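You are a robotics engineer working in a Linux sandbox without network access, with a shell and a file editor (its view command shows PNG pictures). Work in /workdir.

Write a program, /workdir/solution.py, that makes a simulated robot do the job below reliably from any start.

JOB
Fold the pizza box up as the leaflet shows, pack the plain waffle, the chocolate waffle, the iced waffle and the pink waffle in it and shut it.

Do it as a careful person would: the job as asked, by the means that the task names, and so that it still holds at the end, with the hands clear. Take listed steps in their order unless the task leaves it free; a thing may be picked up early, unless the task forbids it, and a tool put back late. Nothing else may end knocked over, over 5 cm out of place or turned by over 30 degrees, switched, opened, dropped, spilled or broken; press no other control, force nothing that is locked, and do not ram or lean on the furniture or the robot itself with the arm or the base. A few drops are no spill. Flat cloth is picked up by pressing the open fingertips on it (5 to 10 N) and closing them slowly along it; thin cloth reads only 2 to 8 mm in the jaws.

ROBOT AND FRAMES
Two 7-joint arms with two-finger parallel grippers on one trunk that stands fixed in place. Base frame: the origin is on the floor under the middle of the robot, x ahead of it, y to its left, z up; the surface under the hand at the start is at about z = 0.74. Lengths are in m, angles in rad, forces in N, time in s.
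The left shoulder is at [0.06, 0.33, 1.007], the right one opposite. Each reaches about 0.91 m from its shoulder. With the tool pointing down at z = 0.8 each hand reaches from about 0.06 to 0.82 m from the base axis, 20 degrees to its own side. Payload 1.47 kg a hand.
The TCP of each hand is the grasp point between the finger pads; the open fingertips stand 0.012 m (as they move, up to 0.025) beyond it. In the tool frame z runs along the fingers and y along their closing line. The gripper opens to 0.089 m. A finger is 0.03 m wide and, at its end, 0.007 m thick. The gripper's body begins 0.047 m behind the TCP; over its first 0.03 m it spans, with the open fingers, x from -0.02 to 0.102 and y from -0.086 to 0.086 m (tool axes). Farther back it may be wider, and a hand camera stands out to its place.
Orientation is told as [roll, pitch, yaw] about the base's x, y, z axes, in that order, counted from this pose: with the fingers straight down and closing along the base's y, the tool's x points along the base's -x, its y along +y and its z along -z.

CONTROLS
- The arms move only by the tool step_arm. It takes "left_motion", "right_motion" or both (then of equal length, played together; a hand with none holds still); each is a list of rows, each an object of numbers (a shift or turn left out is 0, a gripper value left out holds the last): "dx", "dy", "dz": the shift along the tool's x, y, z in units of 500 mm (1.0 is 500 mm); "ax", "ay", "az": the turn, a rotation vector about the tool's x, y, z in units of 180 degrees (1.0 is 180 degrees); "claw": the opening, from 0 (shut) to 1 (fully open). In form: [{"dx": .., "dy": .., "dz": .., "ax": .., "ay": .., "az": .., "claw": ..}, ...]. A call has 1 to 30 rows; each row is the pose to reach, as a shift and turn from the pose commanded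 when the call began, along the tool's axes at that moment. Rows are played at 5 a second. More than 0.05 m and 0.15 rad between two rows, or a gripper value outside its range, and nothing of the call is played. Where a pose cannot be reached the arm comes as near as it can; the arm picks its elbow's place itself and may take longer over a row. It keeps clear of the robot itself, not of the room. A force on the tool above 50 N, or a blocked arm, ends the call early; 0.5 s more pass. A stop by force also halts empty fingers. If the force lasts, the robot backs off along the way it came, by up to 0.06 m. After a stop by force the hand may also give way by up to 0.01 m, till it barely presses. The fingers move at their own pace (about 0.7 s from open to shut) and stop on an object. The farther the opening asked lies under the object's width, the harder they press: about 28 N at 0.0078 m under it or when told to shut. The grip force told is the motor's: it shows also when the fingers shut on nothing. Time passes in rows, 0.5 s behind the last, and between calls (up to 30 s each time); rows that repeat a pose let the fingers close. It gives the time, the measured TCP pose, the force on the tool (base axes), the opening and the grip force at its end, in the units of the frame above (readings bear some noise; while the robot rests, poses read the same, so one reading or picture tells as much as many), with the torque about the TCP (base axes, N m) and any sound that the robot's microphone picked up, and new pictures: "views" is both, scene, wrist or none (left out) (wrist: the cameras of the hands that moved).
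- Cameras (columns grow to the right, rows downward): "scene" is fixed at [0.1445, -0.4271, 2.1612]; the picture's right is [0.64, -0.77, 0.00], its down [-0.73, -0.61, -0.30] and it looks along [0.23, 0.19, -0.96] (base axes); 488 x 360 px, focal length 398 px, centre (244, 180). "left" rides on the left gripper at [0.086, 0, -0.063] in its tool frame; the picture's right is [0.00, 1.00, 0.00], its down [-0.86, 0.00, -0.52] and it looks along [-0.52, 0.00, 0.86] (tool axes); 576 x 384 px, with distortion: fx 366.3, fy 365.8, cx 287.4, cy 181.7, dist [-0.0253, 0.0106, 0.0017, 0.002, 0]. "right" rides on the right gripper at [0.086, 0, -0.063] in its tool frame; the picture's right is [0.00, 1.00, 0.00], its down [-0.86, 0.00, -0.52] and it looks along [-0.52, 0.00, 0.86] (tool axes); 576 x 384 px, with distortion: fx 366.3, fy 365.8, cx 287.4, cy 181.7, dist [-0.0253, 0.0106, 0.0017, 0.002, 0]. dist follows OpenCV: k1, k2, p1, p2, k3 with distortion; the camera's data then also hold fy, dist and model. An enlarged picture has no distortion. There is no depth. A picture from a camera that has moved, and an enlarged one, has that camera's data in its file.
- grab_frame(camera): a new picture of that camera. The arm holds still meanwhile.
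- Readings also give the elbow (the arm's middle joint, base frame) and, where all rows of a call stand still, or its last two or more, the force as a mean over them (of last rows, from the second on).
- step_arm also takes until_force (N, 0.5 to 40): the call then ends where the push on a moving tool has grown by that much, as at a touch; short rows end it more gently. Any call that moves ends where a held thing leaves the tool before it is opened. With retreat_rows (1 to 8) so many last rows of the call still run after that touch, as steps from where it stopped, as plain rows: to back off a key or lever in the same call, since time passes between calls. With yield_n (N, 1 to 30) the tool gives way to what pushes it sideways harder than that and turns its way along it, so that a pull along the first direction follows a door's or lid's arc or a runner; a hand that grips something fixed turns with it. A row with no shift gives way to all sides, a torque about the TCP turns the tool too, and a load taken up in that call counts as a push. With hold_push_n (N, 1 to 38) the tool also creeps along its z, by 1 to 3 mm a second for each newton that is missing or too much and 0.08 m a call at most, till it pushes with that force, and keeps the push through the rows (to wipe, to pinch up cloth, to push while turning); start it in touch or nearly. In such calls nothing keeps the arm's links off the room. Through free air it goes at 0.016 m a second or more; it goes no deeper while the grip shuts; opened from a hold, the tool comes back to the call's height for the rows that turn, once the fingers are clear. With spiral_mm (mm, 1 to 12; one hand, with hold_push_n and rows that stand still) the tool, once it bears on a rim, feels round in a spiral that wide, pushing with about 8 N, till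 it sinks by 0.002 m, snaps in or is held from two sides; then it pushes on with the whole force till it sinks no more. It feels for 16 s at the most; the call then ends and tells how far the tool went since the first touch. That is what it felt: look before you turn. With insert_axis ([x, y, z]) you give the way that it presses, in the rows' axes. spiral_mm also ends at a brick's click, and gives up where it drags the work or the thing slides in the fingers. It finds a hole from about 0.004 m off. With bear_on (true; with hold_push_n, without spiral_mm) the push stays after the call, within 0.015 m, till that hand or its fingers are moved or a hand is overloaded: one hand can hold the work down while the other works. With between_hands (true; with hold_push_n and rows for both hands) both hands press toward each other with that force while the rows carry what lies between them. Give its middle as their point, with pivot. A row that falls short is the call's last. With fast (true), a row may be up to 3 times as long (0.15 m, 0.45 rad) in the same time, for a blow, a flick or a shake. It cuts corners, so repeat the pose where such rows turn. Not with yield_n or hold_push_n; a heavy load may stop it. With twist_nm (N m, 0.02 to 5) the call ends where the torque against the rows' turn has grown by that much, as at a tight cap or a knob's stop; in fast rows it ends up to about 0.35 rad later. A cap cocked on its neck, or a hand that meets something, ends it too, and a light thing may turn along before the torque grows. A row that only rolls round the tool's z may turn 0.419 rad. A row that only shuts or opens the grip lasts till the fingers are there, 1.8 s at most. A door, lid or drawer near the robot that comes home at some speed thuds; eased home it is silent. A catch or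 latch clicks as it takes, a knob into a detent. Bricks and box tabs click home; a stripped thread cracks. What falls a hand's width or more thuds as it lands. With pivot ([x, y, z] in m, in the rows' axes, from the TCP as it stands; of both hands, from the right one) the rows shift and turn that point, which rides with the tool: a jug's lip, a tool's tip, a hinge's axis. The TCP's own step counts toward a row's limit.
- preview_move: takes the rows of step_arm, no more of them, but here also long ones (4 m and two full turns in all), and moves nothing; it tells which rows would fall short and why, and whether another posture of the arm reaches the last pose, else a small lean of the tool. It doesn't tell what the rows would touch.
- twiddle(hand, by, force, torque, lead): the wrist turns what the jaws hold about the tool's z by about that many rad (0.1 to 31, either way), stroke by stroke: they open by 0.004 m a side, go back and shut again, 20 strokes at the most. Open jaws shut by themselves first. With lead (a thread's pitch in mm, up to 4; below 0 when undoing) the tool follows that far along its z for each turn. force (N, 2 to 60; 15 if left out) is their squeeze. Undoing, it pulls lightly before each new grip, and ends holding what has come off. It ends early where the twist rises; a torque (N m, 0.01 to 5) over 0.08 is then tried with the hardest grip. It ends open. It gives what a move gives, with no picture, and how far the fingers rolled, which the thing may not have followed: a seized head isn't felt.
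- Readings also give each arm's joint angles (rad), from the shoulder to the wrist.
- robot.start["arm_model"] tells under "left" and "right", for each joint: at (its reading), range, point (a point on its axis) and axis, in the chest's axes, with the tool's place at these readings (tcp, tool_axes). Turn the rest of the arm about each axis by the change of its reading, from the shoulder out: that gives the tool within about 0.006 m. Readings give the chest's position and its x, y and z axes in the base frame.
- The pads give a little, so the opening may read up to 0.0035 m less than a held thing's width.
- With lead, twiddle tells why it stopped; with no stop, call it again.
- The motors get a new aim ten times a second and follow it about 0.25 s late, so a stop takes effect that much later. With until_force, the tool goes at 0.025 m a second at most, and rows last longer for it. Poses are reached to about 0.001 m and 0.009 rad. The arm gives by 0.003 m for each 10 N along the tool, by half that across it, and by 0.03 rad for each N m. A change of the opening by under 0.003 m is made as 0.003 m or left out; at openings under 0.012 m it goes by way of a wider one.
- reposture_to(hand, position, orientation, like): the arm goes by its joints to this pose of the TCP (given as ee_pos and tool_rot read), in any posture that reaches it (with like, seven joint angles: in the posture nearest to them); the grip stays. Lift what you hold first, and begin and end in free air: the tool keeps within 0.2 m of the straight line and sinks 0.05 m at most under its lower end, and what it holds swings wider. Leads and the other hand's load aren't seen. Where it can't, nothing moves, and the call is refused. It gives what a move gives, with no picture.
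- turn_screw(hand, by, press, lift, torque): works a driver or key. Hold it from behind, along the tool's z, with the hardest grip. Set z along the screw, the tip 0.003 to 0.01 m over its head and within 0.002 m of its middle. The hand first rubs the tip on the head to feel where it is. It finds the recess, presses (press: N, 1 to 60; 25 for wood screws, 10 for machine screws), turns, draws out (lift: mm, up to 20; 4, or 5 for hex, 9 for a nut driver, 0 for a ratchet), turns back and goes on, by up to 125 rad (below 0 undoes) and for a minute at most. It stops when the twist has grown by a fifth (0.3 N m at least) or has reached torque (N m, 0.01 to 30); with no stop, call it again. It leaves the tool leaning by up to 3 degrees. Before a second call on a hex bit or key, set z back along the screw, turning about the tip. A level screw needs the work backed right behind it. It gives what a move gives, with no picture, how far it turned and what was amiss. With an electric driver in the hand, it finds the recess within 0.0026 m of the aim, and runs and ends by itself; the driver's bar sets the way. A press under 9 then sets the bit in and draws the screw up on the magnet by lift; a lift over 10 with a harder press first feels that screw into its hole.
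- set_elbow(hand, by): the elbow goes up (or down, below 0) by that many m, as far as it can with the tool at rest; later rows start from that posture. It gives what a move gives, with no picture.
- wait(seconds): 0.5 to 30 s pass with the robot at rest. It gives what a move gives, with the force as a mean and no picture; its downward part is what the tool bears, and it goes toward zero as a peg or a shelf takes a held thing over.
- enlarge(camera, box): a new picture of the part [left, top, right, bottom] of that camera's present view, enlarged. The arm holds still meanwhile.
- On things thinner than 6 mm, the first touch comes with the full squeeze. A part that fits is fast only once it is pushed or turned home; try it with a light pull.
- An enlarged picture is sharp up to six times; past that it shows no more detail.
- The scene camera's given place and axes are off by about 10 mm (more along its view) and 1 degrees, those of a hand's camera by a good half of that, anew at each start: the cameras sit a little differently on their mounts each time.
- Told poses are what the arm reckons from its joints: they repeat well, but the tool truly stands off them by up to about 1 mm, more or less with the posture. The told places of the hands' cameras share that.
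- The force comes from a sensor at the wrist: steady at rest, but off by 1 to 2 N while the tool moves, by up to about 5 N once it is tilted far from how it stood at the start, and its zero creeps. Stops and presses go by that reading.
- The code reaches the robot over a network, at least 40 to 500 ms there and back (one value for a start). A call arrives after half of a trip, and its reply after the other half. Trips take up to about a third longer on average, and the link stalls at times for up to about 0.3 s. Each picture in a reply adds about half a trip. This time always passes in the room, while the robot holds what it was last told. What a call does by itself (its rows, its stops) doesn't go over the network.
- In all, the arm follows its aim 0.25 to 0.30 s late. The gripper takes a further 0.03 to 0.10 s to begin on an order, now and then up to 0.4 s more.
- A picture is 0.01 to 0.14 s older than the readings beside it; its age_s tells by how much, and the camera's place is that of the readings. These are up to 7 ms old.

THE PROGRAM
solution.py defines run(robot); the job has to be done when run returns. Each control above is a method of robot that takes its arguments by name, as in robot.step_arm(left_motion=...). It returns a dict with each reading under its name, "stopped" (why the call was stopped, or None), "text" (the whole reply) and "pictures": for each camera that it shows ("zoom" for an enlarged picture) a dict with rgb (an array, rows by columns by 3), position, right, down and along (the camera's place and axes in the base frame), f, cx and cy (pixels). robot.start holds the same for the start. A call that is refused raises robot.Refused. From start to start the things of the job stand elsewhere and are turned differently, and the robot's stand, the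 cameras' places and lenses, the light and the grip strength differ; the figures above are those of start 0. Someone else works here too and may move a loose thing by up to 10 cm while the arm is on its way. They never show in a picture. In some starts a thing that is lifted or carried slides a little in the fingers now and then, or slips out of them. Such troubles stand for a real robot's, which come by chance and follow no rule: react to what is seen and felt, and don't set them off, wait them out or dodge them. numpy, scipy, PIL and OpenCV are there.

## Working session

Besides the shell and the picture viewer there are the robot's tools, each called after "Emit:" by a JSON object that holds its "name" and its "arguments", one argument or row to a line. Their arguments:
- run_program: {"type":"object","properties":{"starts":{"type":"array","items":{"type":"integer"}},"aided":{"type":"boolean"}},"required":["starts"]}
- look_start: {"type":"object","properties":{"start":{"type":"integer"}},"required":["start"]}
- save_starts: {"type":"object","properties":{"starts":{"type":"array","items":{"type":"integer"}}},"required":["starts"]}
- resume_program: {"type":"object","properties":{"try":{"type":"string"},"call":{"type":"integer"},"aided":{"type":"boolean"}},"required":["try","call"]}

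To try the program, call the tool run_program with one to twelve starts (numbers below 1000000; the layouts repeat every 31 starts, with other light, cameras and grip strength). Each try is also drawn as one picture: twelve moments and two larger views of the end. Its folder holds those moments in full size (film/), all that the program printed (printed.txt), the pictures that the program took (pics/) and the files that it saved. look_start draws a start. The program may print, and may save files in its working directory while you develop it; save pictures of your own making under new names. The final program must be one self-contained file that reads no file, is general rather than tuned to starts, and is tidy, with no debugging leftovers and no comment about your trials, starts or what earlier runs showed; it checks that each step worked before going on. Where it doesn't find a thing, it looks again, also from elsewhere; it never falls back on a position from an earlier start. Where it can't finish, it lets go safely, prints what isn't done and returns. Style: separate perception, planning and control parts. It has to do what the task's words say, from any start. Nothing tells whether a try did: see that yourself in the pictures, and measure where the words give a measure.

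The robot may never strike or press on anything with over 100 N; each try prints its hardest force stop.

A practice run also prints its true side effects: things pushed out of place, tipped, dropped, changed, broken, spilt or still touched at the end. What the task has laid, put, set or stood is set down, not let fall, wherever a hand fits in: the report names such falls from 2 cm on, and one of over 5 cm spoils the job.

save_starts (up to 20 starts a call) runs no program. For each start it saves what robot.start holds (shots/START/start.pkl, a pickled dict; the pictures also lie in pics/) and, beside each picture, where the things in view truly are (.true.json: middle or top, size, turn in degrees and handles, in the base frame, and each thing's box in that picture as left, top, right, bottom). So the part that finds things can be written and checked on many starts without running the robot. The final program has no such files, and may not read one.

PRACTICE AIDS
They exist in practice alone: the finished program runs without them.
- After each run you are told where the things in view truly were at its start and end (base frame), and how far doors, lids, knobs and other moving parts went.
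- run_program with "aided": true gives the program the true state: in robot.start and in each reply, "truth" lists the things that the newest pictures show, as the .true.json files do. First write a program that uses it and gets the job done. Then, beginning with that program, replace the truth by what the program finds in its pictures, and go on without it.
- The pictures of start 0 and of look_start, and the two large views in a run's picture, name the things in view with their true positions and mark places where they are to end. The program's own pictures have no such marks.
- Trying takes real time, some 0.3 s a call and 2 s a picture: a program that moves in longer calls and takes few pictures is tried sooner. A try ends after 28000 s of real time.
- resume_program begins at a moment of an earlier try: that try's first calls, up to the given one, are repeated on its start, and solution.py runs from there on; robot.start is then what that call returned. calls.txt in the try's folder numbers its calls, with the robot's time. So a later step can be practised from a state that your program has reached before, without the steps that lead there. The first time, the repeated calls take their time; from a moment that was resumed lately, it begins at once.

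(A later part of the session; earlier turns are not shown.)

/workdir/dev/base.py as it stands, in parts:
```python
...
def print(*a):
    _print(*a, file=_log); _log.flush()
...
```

```bash
cd /workdir && cat dev/steps.py
```

```text
SHOULDER = {'left': np.array([0.06, 0.33]), 'right': np.array([0.06, -0.33])}
UP = np.array([0, 0, 1.0]); U = np.array([1.0, 0, 0]); V = np.array([0, 1.0, 0])
def wrap(a): return (a + np.pi) % (2 * np.pi) - np.pi
def bearing(h, p): return np.arctan2(p[1] - SHOULDER[h][1], p[0] - SHOULDER[h][0])
def split(h, w):
    c = np.cross(-UP, w.R[:, 2]); n = np.linalg.norm(c)
    lean = c / max(n, 1e-9) * np.arctan2(n, -w.R[2, 2])
    x = rmat(-lean) @ w.R[:, 0]
    return lean, wrap(np.arctan2(x[1], x[0]) - bearing(h, w.tcp))
def transit(g, h, w, safe=0.74 + 0.13, **kw):
    a = g.way[h].about(ZERO).but(F=ZERO); b = w.about(ZERO).but(F=ZERO)
    a1 = a.but(p=np.r_[a.p[:2], max(a.p[2], safe)]); b1 = b.but(p=np.r_[b.p[:2], max(b.p[2], safe)])
    (la, ra), (lb, rb) = split(h, a1), split(h, b1)
    roll = g.joints(h)[6] * (1 if h == 'left' else -1); ra = wrap(ra - roll) + roll
    n = int(np.ceil(max(abs(rb - ra) / 0.5, np.linalg.norm(b1.p - a1.p) / 0.16, 1))); ways = [a1]
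    for k in range(1, n + 1):
        t = k / n; p = a1.p + (b1.p - a1.p) * t; az = bearing(h, p) + ra + (rb - ra) * t
        ways.append(Way(p, rmat(la + (lb - la) * t) @ toolR(-UP, [np.cos(az), np.sin(az), 0]), claw=a.claw + (b.claw - a.claw) * t))
    return g.move(**{h: ways + [w]}, **kw)
class Box:
    def __init__(s, o, B): s.o, s.B = np.array(o), B
    def at(s, *p): return s.o + s.B @ np.array(p[0] if len(p) == 1 else p, float) / 1000
    def of(s, p): return s.B.T @ (p - s.o) * 1000
    def tool(s, z, x): return s.B @ toolR(z, x)
def look(g):
    r = g.robot.grab_frame(camera='scene'); return Box(*box_frame(r['truth']))
SHORT = {'left side': 'LS', 'right side': 'RS', 'left front ear': 'LF', 'right front ear': 'RF', 'left back ear': 'LB', 'right back ear': 'RB', 'front wall': 'FW', 'wall top': 'WT', 'inner wall': 'IW', 'back wall': 'BW', 'lid': 'LID', 'left lid wing': 'LW', 'right lid wing': 'RW', 'lid flap': 'FL'}
def rep(g, box, tag, h=None, r=None):
    r = r or g.robot.grab_frame(camera='scene'); a = angles(r)
    t = ' '.join(f'{v}={a[k]:.0f}' for k, v in SHORT.items() if k in a and abs(a[k]) > 0.6)
    bp = [(np.round(box.of(np.array(c))).tolist(), round(y - 180 - np.arctan2(box.B[1, 0], box.B[0, 0]) / D), tl) for c, y, tl in boxpose(r)]
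    print(tag, f't={g.last["time_s"]}', *([box.of(g.point(h)), box.B.T @ g.force(h)] if h else []), t, *bp)
OTHER = {'left': 'right', 'right': 'left'}
def hold(g, box, h, u, v, press=25, lean=(0, 0.45), z=3):
    s = 1 if h == 'left' else -1
    R = box.tool([-lean[0], -s * lean[1], -1], [0, s, 0])
    w = Way(box.at(u, v, z), R, low(R))
    transit(g, h, w.up(0.006))
    g.move(**{h: [w, w.but(F=UP * press)]}, step=0.004)
    return w.but(F=UP * press)
def unhold(g, h):
    w = g.way[h]; g.move(**{h: [w.but(F=ZERO), w.up(0.01)]}, step=0.005); g.move(**{h: w.up(0.10)})
def against(g, h, grip, ways, share=0.65, **kw):
    return g.move(**{h: ways, OTHER[h]: [grip.but(F=grip.F - share * w.F * [1, 1, 0]) for w in ways]}, **kw)
class Panel:
    """a panel hinged on the table: point of the hinge, outward direction, width, yield moment"""
    def __init__(s, box, hinge, out, width, moment, cam):
        s.box, s.h, s.d, s.L, s.M = box, np.array([*hinge, 1.5]), np.array(out, float), width, moment
        s.R = box.tool(-UP - 0.017 * s.d, cam)
        s.off = -np.round(s.R.T @ box.B @ s.d) * [0.0155, 0.0063, 0] + [0, 0, 0.0253]
    def way(s, out, z, f_out=0, f_z=0):
        p = s.h + s.d * out; p[2] = z
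        return Way(s.box.at(p), s.R, s.off, 0, s.box.B @ (s.d * f_out + UP * f_z))
    def arc(s, a, r, side, N=0, T=0):
        c, n = np.cos(a * D), np.sin(a * D)
        return s.way(r * c + side * n, 1.5 + r * n - side * c, N * c + T * n, N * n - T * c)
def lift(g, h, grip, P, N=20, top=45):
    transit(g, h, P.way(P.L + 6, 4))
    against(g, h, grip, [P.way(P.L + 6, 0), P.way(P.L + 6, 0, 0, 3), P.way(P.L, 0, 2, 3), P.way(P.L, 0, N / 2, 3), P.way(P.L, 0.3, N, 2)], step=0.004, push=3, rest=1)
    Ty = P.M / P.L * 1000
    against(g, h, grip, [P.arc(a, P.L, 1.2, N, Ty * min(a / 18, 1)) for a in (4, 10, 18, 27, 36, 45) if a <= top], step=0.003, push=3, rest=1)
    rep(g, P.box, 'lifted', h)
    w = P.arc(top, P.L, 1.2)
    against(g, h, grip, [P.way(P.L + 6, P.L * np.sin(top * D))], step=0.005)
def sweep(g, h, grip, P, top=140):
    transit(g, h, P.way(P.L + 6, 3), safe=0)
    ways = [P.way(P.L - 2, 3)]
    for a in (30, 45, 60, 75):
        c, n = np.cos(a * D), np.sin(a * D)
        ways.append(P.way(P.L * c + 1.5 * n, max(3, P.L * (n - 0.3)), 0.8 * P.M / P.L * 1000))
    def on(a, load=1):
        r = P.L * np.interp(a, [90, 120], [0.68, 0.88])
        return P.arc(a, r, 1.5, 0, load * np.interp(a, [135, 140, 146, 155], [0.2, 0.4, 0.8, 1.1]) / r * 1000)
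    ways += [on(a) for a in (90, 105, 120, 135, 140, 146, 155, top) if a <= top]
    against(g, h, grip, ways, step=0.006, rest=2)
    rep(g, P.box, 'swept', h)
    against(g, h, grip, [on(a, 0) for a in (140, 120, 105, 90)] + [P.way(P.L * 0.8, 33)], step=0.012)
    rep(g, P.box, 'left', h)
def sides(g, box, top=154):
    g.jump('right', Way(box.at(100, -120, 160), box.tool(-UP, U)))
    grip = hold(g, box, 'left', 25, 45, 35, lean=(0, 0.5))
    for s in (1, -1):
        lift(g, 'right', grip, Panel(box, (s * 101.5, 45), s * U, 48.3, 0.33, U))
        sweep(g, 'right', grip, Panel(box, (s * 101.5, -35), s * U, 48.3, 0.33, U), 166)
    g.move(right=g.way['right'].up(0.1)); unhold(g, 'left')
def ear(g, box, h, grip, su, sv, top=150, z=22, lean=14):
    R = box.tool(-UP, U); hinge = np.array([su * (101.5 + (z + 10) * np.tan(lean * D)), sv * 103, z])
    def at(a, r=38, gap=0):
        d = sv * V * np.cos(a * D) - su * U * np.sin(a * D); n = su * U * np.cos(a * D) + sv * V * np.sin(a * D)
        c = np.array([15.5 * np.clip(n[0] * 3, -1, 1), 8 * np.clip(n[1] * 3, -1, 1), 0])
        return Way(box.at(hinge + d * r + n * (1.5 + gap) + c), R, [0, 0, 0.0253])
    transit(g, h, at(-45, gap=14), safe=0.74 + 0.07)
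    for part in (np.arange(-45, 91, 15), np.linspace(105, top, 4)):
        against(g, h, grip, [at(a) for a in part], step=0.008, rest=2); rep(g, box, f'ear {part[-1]}', h)
    g.move(**{h: [at(a) for a in np.linspace(top, 60, 5)[1:]]}, step=0.015)
    g.move(**{h: g.way[h].up(0.08)}); rep(g, box, 'ear left', h)
def front_ears(g, box):
    transit(g, 'left', Way(box.at(0, 220, 130), box.tool(-UP, U)))
    grip = hold(g, box, 'right', 0, -70, 25)
    for su in (1, -1):
        ear(g, box, 'left', grip, su, 1, top=168, lean=3)
        P = Panel(box, (su * 101.5, 70), su * U, 48.3, 0.33, U)
        transit(g, 'left', P.way(25, 30), safe=0.74 + 0.07)
        g.move(left=[P.arc(96, 30, 1.5), P.arc(96, 30, 1.5)], step=0.006); g.move(left=[P.way(25, 30), P.way(25, 70)]); rep(g, box, 'nudged')
    unhold(g, 'right')
def e2(a): return np.array([np.cos(a * D), np.sin(a * D)])
def inner_wall(t1, beta, r):
    """(v, z) of the inner wall's outer face, r from its crease"""
    t2 = np.interp(beta, [0, 60, 110, 180], [0, 10, 20, 90])
    return np.array([106.6, 1.5]) + 48.1 * e2(t1) + 6.7 * e2(t1 + t2) + r * e2(t1 + beta) + 1.5 * e2(t1 + beta - 90)
def front_lift(g, box):
    grip = hold(g, box, 'right', 0, -20, 35)
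    P = Panel(box, (0, 158), V, 48, 0.33, V); h = 'left'; N = 18
    transit(g, h, P.way(P.L + 6, 4))
    against(g, h, grip, [P.way(P.L + 6, 0), P.way(P.L + 6, 0, 0, 3), P.way(P.L, 0, 2, 3), P.way(P.L, 0, N / 2, 3), P.way(P.L, 0.3, N, 2)], step=0.004, push=3, rest=1); rep(g, box, 'pre', h)
    for part in ((4, 10, 18), (27, 36), (48, 60)):
        against(g, h, grip, [P.arc(a, P.L, 1.2, N, 6.9 * min(a / 36, 1)) for a in part], step=0.003, push=3, rest=1); rep(g, box, 'lift', h)
    against(g, h, grip, [P.way(P.L + 6, 42)], step=0.005); rep(g, box, 'off', h)
    unhold(g, 'right'); print('CALL', g.n)
def jaw(box, u, vz, lean, op, edge=0, F=(0, 0), cam=U, tilt=0):
    """the -v finger's pad edge (edge=0) or back edge at (u, v, z)"""
    R = box.tool([-np.tan(tilt * D), -np.tan(lean * D), -1], cam); s = -np.sign(R[:, 1] @ box.B[:, 1])
    return Way(box.at(u, *vz), R, [0, s * (op / 2 + edge) / 1000, tipz(op / 1000) + 0.0003], op / 88.8, box.B @ [0, F[0], F[1]])
def roller(box, t1, beta, r, lean, N=0, T=0, u=0, t2=None):
    t2 = np.interp(beta, [0, 60, 140, 180], [0, 10, 20, 80]) if t2 is None else t2
    d, n, e = e2(t1 + beta), e2(t1 + beta - 90), e2(-lean)
    p = np.array([106.6, 1.5]) + 48.1 * e2(t1) + 6.7 * e2(t1 + t2) + r * d + n * (1.5 + 6.3 * abs(e @ n))
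    return Way(box.at(u, *p), box.tool([0, -np.tan(lean * D), -1], U), [0, 0, 0.0253], 0, box.B @ np.r_[0, N * n + T * d])
def front_roll(g, box):
    h = 'left'; grip = hold(g, box, 'right', 0, -60, 25)
    W = lambda vz, lean, edge, F=(0, 0), tilt=0: jaw(box, 0, vz, lean, 0, edge, F, U, tilt)
    transit(g, h, W((215, 7), 25, 6), safe=0)
    ways = []
    for t1, beta, lean in ((0, 22, 25), (8, 38, 25), (18, 46, 25), (30, 50, 25)):
        p = inner_wall(t1, beta, 45) - 12 * e2(max(t1 + beta, 90 - lean + 7)); p[1] = max(p[1], 7)
        ways.append(W(p, lean, 6, (2 * (t1 > 0), -1.5 * (t1 > 0))))
    against(g, h, grip, ways, step=0.005, rest=1); rep(g, box, 'A', h)
    for a in ((48, 60, 32, 18, 5, 2), (68, 68, 31, 10, 5, 2), (78, 80, 30, 5, 7, 3), (82, 100, 31, 0, 8, 2), (84, 120, 33, -5, 9), (86, 140, 34, -10, 9), (88, 160, 35, -15, 9), (90, 172, 36, -18, 9), (90, 180, 36, -18, 12)):
        against(g, h, grip, [roller(box, *a)], step=0.004, rest=2); rep(g, box, f'B {a[:2]}', h)
    print('CALL', g.n)
    g.move(left=g.way['left'], right=g.way['right'], views='both')
def holdway(box, h, u, v, press=25, lean=(0, 0.45), z=3):
    s = 1 if h == 'left' else -1
    R = box.tool([-lean[0], -s * lean[1], -1], [0, s, 0])
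    return Way(box.at(u, v, z), R, low(R), F=UP * press)
def adopt(g, h, w):
    g.way[h] = w; g.cmd[h] = g.command(h, w)[:2]; g.claw[h] = w.claw
def wall(t1, t2, t3, r, side=0):
    return np.array([106.6, 1.5]) + 48.1 * e2(t1) + 6.7 * e2(t1 + t2) + r * e2(t1 + t2 + t3) + side * e2(t1 + t2 + t3 - 90)
def front(g, box):
    h = 'left'; grip = hold(g, box, 'right', 0, -60, 36); HALF = 15.5
    def W(p, edge, F=(0, 0), lean=1):
        return Way(box.at(0, *p), box.tool([0, -np.tan(lean * D), -1], -V), [edge * HALF / 1000, 0, 0.0253], 0, box.B @ [0, F[0], F[1]])
    def go(ways, tag, step=0.005, share=0.65):
        r = against(g, h, grip, ways, share=share, step=step, push=3, rest=1); rep(g, box, f'{tag} {box.B.T @ g.force("right")}', h); return r
    transit(g, h, W((212, 4), 1))
    go([W((212, 0), 1), W((212, 0), 1, (0, 3)), W((206, 0), 1, (2, 3)), W((206, 0), 1, (9, 3)), W((206, 0.3), 1, (18, 2))], 'pre', 0.004)
    def lifted(b):
        t2 = min(b / 2, 14 - max(b - 28, 0) * 0.15)
        return W(wall(0, t2, b - t2, 44.6, 1.2), 1, 18 * e2(b) + 6.6 * min(b / 30, 1) * e2(b - 90))
    go([lifted(b) for b in (4, 10, 18, 28, 38, 48, 58)], 'lift', 0.003)
    go([W((208, 34), 1), W((212, 20), 1, lean=20), W((212, 14), 1, lean=20)], 'off', 0.008)
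    ways = []
    for t1, t2, t3 in ((0, 0, 22), (8, 5, 31), (18, 7, 36), (30, 7, 38)):
        p = wall(t1, t2, t3, 45, 1.5) - 10 * e2(max(t1 + t2 + t3, 72)); p[1] = max(p[1], 14)
        ways.append(W(p, 1, (2.5 * (t1 > 0), -1.5 * (t1 > 0)), 20))
    go(ways, 'A')
    def on(t1, t2, t3, r, N, lean, edge=1, most=None, gap=0):
        a = t1 + t2 + t3 - 90
        return W(wall(t1, t2, t3, r, 1.5 + gap), edge, N * e2(a if most is None else most), lean)
    go([on(48, 8, 38, 36, 2.5, 25, most=10), on(70, 8, 38, 36, 2.5, 25, most=20), on(91, 9, 38, 36, 3.5, 25, most=30)], 'up', 0.007)
    go([on(91, 14, 49, 5.5, 14, 25, -1), on(91, 20, 44, 5.5, 22, 25, -1)], 'break', 0.003)
    go([on(91, 35, 36, 5.5, 20, 25, -1), on(91, 50, 34, 5.5, 16, 22, -1)], 'roll', 0.002)
    go([on(91, 70, 33, 6, 14, 18, -1, 90), on(91, 88, 33, 7, 13, 14, -1, 90)], 'roll', 0.002)
    print('CALL', g.n)
    go([on(91, 95, 40, 13, 11, 8, -1, 100), on(91, 98, 50, 22, 9, 2, -1, 118)], 'slide', 0.003)
    go([on(91, 98, 58, 32, 6, -3, -1, 135), W((80, 5), -1, (-6, 1), -5)], 'slide', 0.003)
    print('CALL', g.n)
    for v, N in ((82, 12), (84, 17), (88, 21), (93, 23), (97, 23), (98.5, 25)):
        r = go([W((v, 5.5), -1, (-N, -0.25 * N), -5)], 'home', 0.002, 0.6)
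        if 'click' in r['text']: break
    go([W((98.5, 5.5), -1, lean=-5), W((85, 15), -1, lean=-5), W((70, 70), -1)], 'free', 0.01)
def back_ears(g, box):
    transit(g, 'right', Way(box.at(0, -220, 130), box.tool(-UP, U)))
    grip = hold(g, box, 'left', 0, 30, 25, lean=(0, 0.25))
    for su in (1, -1):
        ear(g, box, 'right', grip, su, -1, top=168, lean=3)
    unhold(g, 'left')

def drag(g, box, h, at, by):
    w = hold(g, box, h, *at, 10, lean=(0, 0.2))
    g.move(**{h: w.but(p=w.p + box.B @ np.r_[by, 0] / 1000, F=w.F - 3.5 * box.B @ unit(np.r_[by, 0]))}, step=0.01, rest=1); unhold(g, h)
def sweep(g, h, grip, P, top=140):
    transit(g, h, P.way(P.L + 6, 3), safe=0)
    ways = [P.way(P.L - 2, 3)]
    for a in (30, 45, 60, 75):
        c, n = np.cos(a * D), np.sin(a * D)
        if a <= top: ways.append(P.way(P.L * c + 1.5 * n, max(3, P.L * (n - 0.3)), 0.8 * P.M / P.L * 1000))
    def on(a, load=1):
        r = P.L * np.interp(a, [90, 120], [0.68, 0.88])
        return P.arc(a, r, 1.5, 0, load * np.interp(a, [135, 140, 146, 155], [0.2, 0.4, 0.8, 1.1]) / r * 1000)
    ways += [on(a) for a in (90, 105, 120, 135, 140, 146, 155, top) if 90 <= a <= top]
    against(g, h, grip, ways, step=0.006, rest=2)
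    rep(g, P.box, 'swept', h)
    against(g, h, grip, [on(a, 0) for a in (140, 120, 105, 90) if a < top] + [P.way(P.L + 6, 26)], step=0.012)
    rep(g, P.box, 'left', h)
def flap(g, box):
    g.move(right=Way(box.at(100, -380, 160), box.tool(-UP, U)))
    grip = hold(g, box, 'left', 15, -225, 27, lean=(0, 0.45))
    P = Panel(box, (15, -357.4), -V, 38, 0.31, -V)
    lift(g, 'right', grip, P, N=19); sweep(g, 'right', grip, P, 76)
    g.move(right=g.way['right'].up(0.06)); unhold(g, 'left')
def wings(g, box, grip):
    for s in (1, -1):
        lift(g, 'right', grip, Panel(box, (s * 97.2, -255), s * U, 38, 0.31, s * U), N=19)
        sweep(g, 'right', grip, Panel(box, (s * 97.2, -285), s * U, 38, 0.31, s * U), 172)
    g.move(right=g.way['right'].up(0.1)); unhold(g, 'left')
def lidpt(b, l, r, side=1.5):
    return np.array([-106.6, 1.5]) + 48 * e2(180 - b) + r * e2(180 - b - l) + side * e2(270 - b - l)
def raise_lid(g, box, flat=True):
    grip = hold(g, box, 'left', 0, 50, 20); h = 'right'
    def W(b, l, claw=0, back=0, F=0, lean=None):
        R = box.tool([0, -np.tan((-20 + 0.68 * (b + l) if lean is None else lean) * D), -1], U)
        return Way(box.at(0, *lidpt(b, l, 202.8, 0)), R, [0, 0, 0.034 + back], claw, box.B @ np.r_[0, -F * e2(180 - b - l)])
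    def go(ways, tag, step=0.015):
        against(g, h, grip, ways, step=step, rest=1); rep(g, box, tag, h)
    transit(g, h, W(0, 0, 0.55, 0.04))
    go([W(0, 0, 0.55), W(0, 0), W(0, 0)], 'grip')
    go([W(b, l, F=2) for b, l in ((4, 3), (10, 7), (20, 8), (30, 7))], 'up')
    go([W(b, l, F=1) for b, l in ((45, 5), (60, 5), (75, 5), (92, 5))], 'up')
    if not flat:
        go([W(b, 0) for b in (75, 60, 45, 35)], 'back', 0.025)
        go([W(35, 0, 0.5), W(35, 0, 0.55), W(35, 0, 0.55, 0.06)], 'open'); unhold(g, 'left'); rep(g, box, 'free'); return
    go([W(b, 0) for b in (75, 60, 45, 30, 15)] + [W(0, 0, lean=-5), W(0, 0, lean=8)], 'back', 0.025)
    unhold(g, 'left'); grip = hold(g, box, 'left', 15, -225, 27, lean=(0, 0.45))
    go([W(0, 0, 0.5, lean=0), W(0, 0, 0.55, lean=0), W(0, 0, 0.55, 0.06, lean=0)], 'open')
    return grip
def shut(g, box, first=True):
    def W(p, F=(0, 0), lean=0):
        return Way(box.at(0, *p), box.tool([0, -np.tan(lean * D), -1], U), [0, -0.0063, 0.0253], 0, box.B @ [0, F[0], F[1]])
    def B(v): return Way(box.at(0, v, 42), box.tool([0, -np.tan(30 * D), -1], V), [-0.0155, 0, 0.0253])
    def T(a, r, depth=20, F=0, tilt=21):
        R = box.tool([0, -np.tan((tilt - a) * D), -1], U)
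        return Way(box.at(0, *lidpt(90, 90 - a, r, -depth)), R, [0, -0.030, tipz(0.06)], 60 / 88.8, box.B @ np.r_[0, F * e2(a)])
    def P(a, r=160, F=0):
        R = box.tool([0, -np.tan((-8 - a) * D), -1], U)
        return Way(box.at(0, *lidpt(90, 90 - a, r)), R, [0, 0.034, tipz(0.06)], 60 / 88.8, UP * F)
    def go(ways, tag, step=0.012):
        g.move(right=ways, step=step, rest=1); rep(g, box, tag, 'right')
    def tuck(ways, tag, step=0.012):
        g.move(left=ways, right=[g.way['right'].but(F=-0.8 * w.F * [1, 1, 0]) for w in ways], step=step, rest=1); rep(g, box, tag, 'left')
    if first:
        transit(g, 'left', B(115)); g.move(left=B(109))
        transit(g, 'right', W((-385, 50), lean=-60), safe=0.74 + 0.22)
        go([W((-315, 50), lean=-60)] + [W(lidpt(b, 3, 180), lean=-60) for b in (22, 35)], 'under')
        go([W(lidpt(b, l, 180), lean=lean) for b, l, lean in ((50, 4, -55), (65, 6, -50), (80, 8, -45))], 'a')
        go([W(lidpt(b, l, r), 1.5 * e2(180 - l), lean=-45) for b, l, r in ((91, 12, 170), (91, 25, 140), (91, 35, 110), (91, 45, 90))], 'a')
        go([W(lidpt(91, l, r), 1.5 * e2(180 - l), lean=-45) for l, r in ((52, 75), (58, 70))], 'b', 0.008)
        g.move(left=B(140)); transit(g, 'left', T(45, 235), safe=0.74 + 0.22)
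        tuck([T(a, 232) for a in (35, 25)], 'down')
        go([W((-100, 100), lean=-50), W((-135, 60), lean=-50), W((-125, 35), lean=-50), W((-108.1, 35), lean=-50)], 'behind', 0.02)
    else: adopt(g, 'left', T(25, 232)); adopt(g, 'right', W((-108.1, 35), lean=-50))
    print('CALL', g.n)
    tuck([T(15, 232)], 'down')
    tuck([T(14, 215, F=1)], 'push', 0.005); tuck([T(14, 206, F=4)], 'push', 0.003); tuck([T(14, 200, F=6)], 'push', 0.003)
    tuck([T(11, 200, F=6)], 'in', 0.003); tuck([T(8, 200, F=5)], 'in', 0.003)
    g.move(left=g.way['left'], right=g.way['right'], views='both')
    tuck([T(8, 212)], 'let', 0.003)
    tuck([P(8)], 'turn', 0.005)
    for a, F in ((4, 1), (0, 2), (-1, 2)): tuck([P(a, F=F)], 'press', 0.004)
    tuck([P(-1).up(0.1)], 'off')
    g.move(right=[g.way['right'].but(p=box.at(0, -140, 35)), g.way['right'].but(p=box.at(0, -180, 150))])
    for k in range(3): g.last = g.robot.wait(seconds=10); rep(g, box, 'waited')
```

View /workdir/start0/pics/000_scene.png

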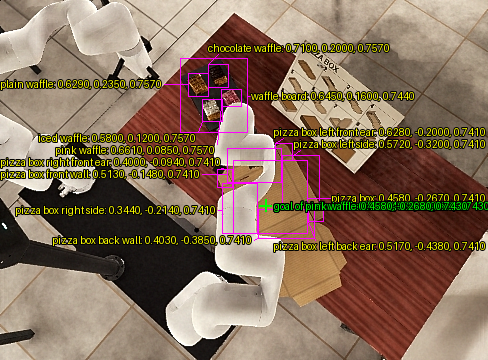

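```bash
cd /workdir && ls tmp && cat tmp/ortho.py tmp/tile.py mk.sh last.sh && ls shots/0 shots/0/pics && cat shots/0/pics/*scene.true.json | head -c 5000
```

```text
a.png
b.png
fitc.py
geo.py
hand.py
k1.py
line.py
m0.png
m1.png
m2.png
mont.py
ortho.py
tile.py
import pickle,json,numpy as np,cv2,sys
def proj(c,P):
    d=P-c['position']; z=d@c['along']; x=d@c['right']/z; y=d@c['down']/z
    if 'dist' in c and c['dist'] is not None:
        k1,k2,p1,p2,k3=c['dist']; r=x*x+y*y; f=1+k1*r+k2*r*r+k3*r**3
        x,y=x*f+2*p1*x*y+p2*(r+2*x*x),y*f+p1*(r+2*y*y)+2*p2*x*y
    return c['f']*x+c['cx'],c.get('fy',c['f'])*y+c['cy']
if __name__=='__main__':
  ims=[]
  for i in range(31):
    s=pickle.load(open(f'shots/{i}/start.pkl','rb')); c=s['pictures']['scene']
    X,Y=np.meshgrid(np.arange(1.15,0.2,-0.004),np.arange(0.6,-0.85,-0.004),indexing='ij')
    u,v=proj(c,np.dstack([X,Y,X*0+0.74]))
    im=cv2.remap(c['rgb'][:,:,::-1].copy(),u.astype('f4'),v.astype('f4'),cv2.INTER_LINEAR)
    for x in (0.4,0.6,0.8,1.0): cv2.line(im,(0,int((1.15-x)/.004)),(400,int((1.15-x)/.004)),(255,255,0),1)
    for y in (-0.4,0,0.4): cv2.line(im,(int((0.6-y)/.004),0),(int((0.6-y)/.004),400),(255,255,0),1)
    cv2.putText(im,str(i),(5,25),0,0.8,(0,255,0),2); ims.append(im)
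  ims+=[ims[0]*0]*4
  cv2.imwrite('tmp/a.png',np.vstack([np.hstack(ims[r*5:r*5+5]) for r in range(7)]))
import sys,cv2,numpy as np
# usage: tile.py out cols scale files...
out,cols,sc=sys.argv[1],int(sys.argv[2]),float(sys.argv[3]); fs=sys.argv[4:]
ims=[cv2.imread(f) for f in fs]
ims=[cv2.resize(i,None,fx=sc,fy=sc,interpolation=cv2.INTER_CUBIC if sc>1 else cv2.INTER_AREA) for i in ims]
H=max(i.shape[0] for i in ims);W=max(i.shape[1] for i in ims)
rows=(len(ims)+cols-1)//cols
M=np.zeros((H*rows,W*cols,3),np.uint8)
for k,(i,f) in enumerate(zip(ims,fs)):
    cv2.putText(i,f.split('/')[-1][:-4],(3,14),0,0.5,(0,255,0),1)
    M[k//cols*H:k//cols*H+i.shape[0],k%cols*W:k%cols*W+i.shape[1]]=i
cv2.imwrite(out,M)
#!/bin/bash
cd /workdir; cat "$@" > solution.py; python3 -m py_compile solution.py
#!/bin/bash
cd /workdir; R=$(ls -d runs/* | tail -1); echo $R $(date +%T); cut -c1-${1:-300} $R/log.txt; tail -5 $R/printed.txt | cut -c1-300
shots/0:
pics
start.pkl

shots/0/pics:
000_left.json
000_left.png
000_left.true.json
000_right.json
000_right.png
000_right.true.json
000_scene.json
000_scene.png
000_scene.true.json
{"time_s": 0.0, "things": [{"name": "pizza box", "centre": [0.458, -0.267, 0.741], "size": [0.203, 0.213, 0.003], "yaw": 155.0, "tilt": 0, "foot_top_z": [0.74, 0.743], "box": [233, 160, 307, 233]}, {"name": "plain waffle", "centre": [0.629, 0.235, 0.757], "size": [0.052, 0.078, 0.019], "yaw": 160.0, "tilt": 0, "foot_top_z": [0.748, 0.767], "box": [188, 73, 208, 96]}, {"name": "pizza box inside", "top": [0.458, -0.268, 0.743], "size": [0.176, 0.176], "yaw": 155.0}, {"name": "chocolate waffle", "centre": [0.71, 0.2, 0.757], "size": [0.052, 0.078, 0.019], "yaw": 155.0, "tilt": 0, "foot_top_z": [0.748, 0.767], "box": [208, 64, 228, 87]}, {"name": "iced waffle", "centre": [0.58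, 0.12, 0.757], "size": [0.052, 0.078, 0.019], "yaw": 153.0, "tilt": 0, "foot_top_z": [0.748, 0.767], "box": [202, 99, 222, 121]}, {"name": "pink waffle", "centre": [0.661, 0.085, 0.757], "size": [0.052, 0.078, 0.019], "yaw": 159.0, "tilt": 0, "foot_top_z": [0.748, 0.767], "box": [221, 89, 241, 106]}, {"name": "pizza box right front ear", "centre": [0.4, -0.094, 0.741], "handles": [[0.414, -0.075, 0.741]], "moves": "turns", "axis": [0.91, -0.42, 0.0], "pivot": [0.387, -0.12, 0.741], "now": -0.0, "shut_open": [90.0, 0.0], "box": [217, 169, 232, 187]}, {"name": "pizza box front wall", "centre": [0.513, -0.148, 0.741], "moves": "turns", "axis": [0.91, -0.42, 0.0], "pivot": [0.503, -0.17, 0.741], "now": -0.0, "shut_open": [90.0, 0.0], "box": [227, 148, 281, 182]}, {"name": "pizza box wall top", "centre": [0.525, -0.123, 0.741], "moves": "turns", "axis": [0.91, -0.42, 0.0], "pivot": [0.524, -0.127, 0.741], "now": 0.0, "shut_open": [90.0, 0.0]}, {"name": "pizza box right side", "centre": [0.344, -0.214, 0.741], "moves": "turns", "axis": [0.42, 0.91, 0.0], "pivot": [0.366, -0.224, 0.741], "now": 0.0, "shut_open": [90.0, 0.0], "box": [222, 183, 257, 233]}, {"name": "pizza box inner wall", "centre": [0.536, -0.099, 0.741], "handles": [[0.543, -0.085, 0.741]], "moves": "turns", "axis": [0.91, -0.42, 0.0], "pivot": [0.526, -0.12, 0.741], "now": 0.0, "shut_open": [90.0, 0.0]}, {"name": "pizza box left front ear", "centre": [0.628, -0.2, 0.741], "handles": [[0.629, -0.175, 0.741]], "moves": "turns", "axis": [0.91, -0.42, 0.0], "pivot": [0.616, -0.227, 0.741], "now": -0.0, "shut_open": [90.0, 0.0], "box": [275, 143, 292, 160]}, {"name": "pizza box left side", "centre": [0.572, -0.32, 0.741], "moves": "turns", "axis": [-0.42, -0.91, 0.0], "pivot": [0.55, -0.31, 0.741], "now": 0.0, "shut_open":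 [90.0, 0.0], "box": [282, 155, 319, 209]}, {"name": "pizza box back wall", "centre": [0.403, -0.385, 0.741], "moves": "turns", "axis": [-0.91, 0.42, 0.0], "pivot": [0.413, -0.363, 0.741], "now": -0.0, "shut_open": [90.0, 0.0], "box": [258, 209, 314, 238]}, {"name": "waffle board", "centre": [0.645, 0.16, 0.744], "size": [0.185, 0.27, 0.008], "yaw": 157.0, "tilt": 0, "foot_top_z": [0.74, 0.748], "box": [180, 58, 247, 132]}, {"name": "pizza box left back ear", "centre": [0.517, -0.438, 0.741], "handles": [[0.5, -0.452, 0.741]], "moves": "turns", "axis": [-0.91, 0.42, 0.0], "pivot": [0.529, -0.414, 0.741], "now": 0.0, "shut_open": [90.0, 0.0], "box": [308, 203, 323, 221]}]}
```

```bash
cd /workdir && python3 tmp/ortho.py && python3 - <<'E'
import json,numpy as np,pickle
for i in range(31):
    T={}
    for c in ('scene','left','right'):
        for t in json.load(open(f'shots/{i}/pics/000_{c}.true.json'))['things']: T[t['name']]=t
    s=pickle.load(open(f'shots/{i}/start.pkl','rb'))
    b=T.get('pizza box'); w=T.get('waffle board')
    print(i, b and (b['centre'][:2], b['yaw']-180), w and (w['centre'][:2], w['yaw']-180), np.round(s['pictures']['scene']['position'],2), round(s['pictures']['scene']['f']), [k for k in T if 'pizza' not in k and 'waffle' not in k])
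E
```

```text
0 ([0.458, -0.267], -25.0) ([0.645, 0.16], -23.0) [ 0.14 -0.43  2.16] 398 []
1 ([0.472, -0.236], -346.0) ([0.534, 0.154], -147.0) [-0.13  0.25  1.54] 494 []
2 ([0.555, -0.076], -4.0) None [ 0.3  -0.77  1.42] 347 []
3 ([0.636, -0.312], -340.0) ([0.624, 0.114], -144.0) [0.43 0.09 1.86] 388 []
4 ([0.553, -0.24], -15.0) ([0.61, 0.181], -303.0) [ 0.11 -0.23  2.14] 494 []
5 ([0.61, -0.138], -5.0) None [0.17 0.76 1.66] 494 []
6 ([0.655, -0.243], -3.0) ([0.611, 0.111], -238.0) [ 0.44 -0.34  1.82] 371 []
7 ([0.562, -0.055], -12.0) ([0.587, 0.36], -104.0) [ 0.19 -0.4   2.08] 466 []
8 ([0.593, -0.136], -7.0) ([0.617, 0.183], -269.0) [0.3  0.01 1.78] 456 []
9 ([0.61, -0.249], -355.0) ([0.831, 0.109], -197.0) [0.43 0.01 1.78] 452 []
10 ([0.565, -0.108], -357.0) ([0.597, 0.272], -26.0) [ 0.37 -0.24  1.8 ] 364 []
11 ([0.59, -0.181], -348.0) ([0.607, 0.228], -118.0) [ 0.17 -0.29  2.18] 494 []
12 ([0.578, -0.081], -13.0) ([0.525, 0.312], -341.0) [ 0.29 -0.13  1.85] 400 []
13 ([0.59, -0.16], -25.0) None [0.43 0.11 2.  ] 443 []
14 ([0.574, -0.201], -353.0) None [ 0.22 -0.25  2.15] 494 []
15 ([0.642, -0.12], -356.0) ([0.658, 0.191], -89.0) [ 0.36 -0.15  1.79] 474 []
16 ([0.557, -0.113], -14.0) ([0.713, 0.24], -100.0) [ 0.43 -0.21  1.82] 350 []
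17 ([0.42, -0.226], -21.0) ([0.629, 0.162], -265.0) [0.03 0.02 2.13] 494 []
18 ([0.653, -0.196], -14.0) ([0.566, 0.195], -164.0) [ 0.37 -0.15  1.83] 393 []
19 ([0.563, -0.231], -13.0) ([0.701, 0.131], -351.0) [ 0.36 -0.68  1.66] 298 []
20 ([0.45, -0.22], -358.0) ([0.665, 0.157], -54.0) [ 0.28 -0.18  1.82] 391 []
21 ([0.503, -0.113], 0.0) ([0.506, 0.321], -177.0) [ 0.38 -0.09  1.85] 370 []
22 ([0.625, -0.095], -5.0) ([0.662, 0.282], -114.0) [ 0.21 -0.23  2.12] 494 []
23 ([0.487, -0.165], -338.0) ([0.493, 0.252], -4.0) [ 0.28 -0.24  1.86] 403 []
24 ([0.559, -0.046], -357.0) ([0.593, 0.321], -96.0) [ 0.2  -0.01  2.14] 494 []
25 ([0.639, -0.135], -16.0) ([0.624, 0.27], -21.0) [ 0.38 -0.13  1.83] 435 []
26 ([0.523, -0.247], -344.0) ([0.504, 0.152], -193.0) [ 0.29 -0.18  1.87] 437 []
27 ([0.426, -0.229], -353.0) ([0.511, 0.13], -70.0) [ 0.06 -0.23  2.12] 494 []
28 ([0.624, -0.274], 0.0) ([0.695, 0.139], -271.0) [ 0.38 -0.45  1.79] 320 []
29 ([0.593, -0.23], -12.0) None [ 0.32 -0.28  1.78] 369 []
30 ([0.46, -0.209], -359.0) None [0.16 0.19 2.09] 494 []
```

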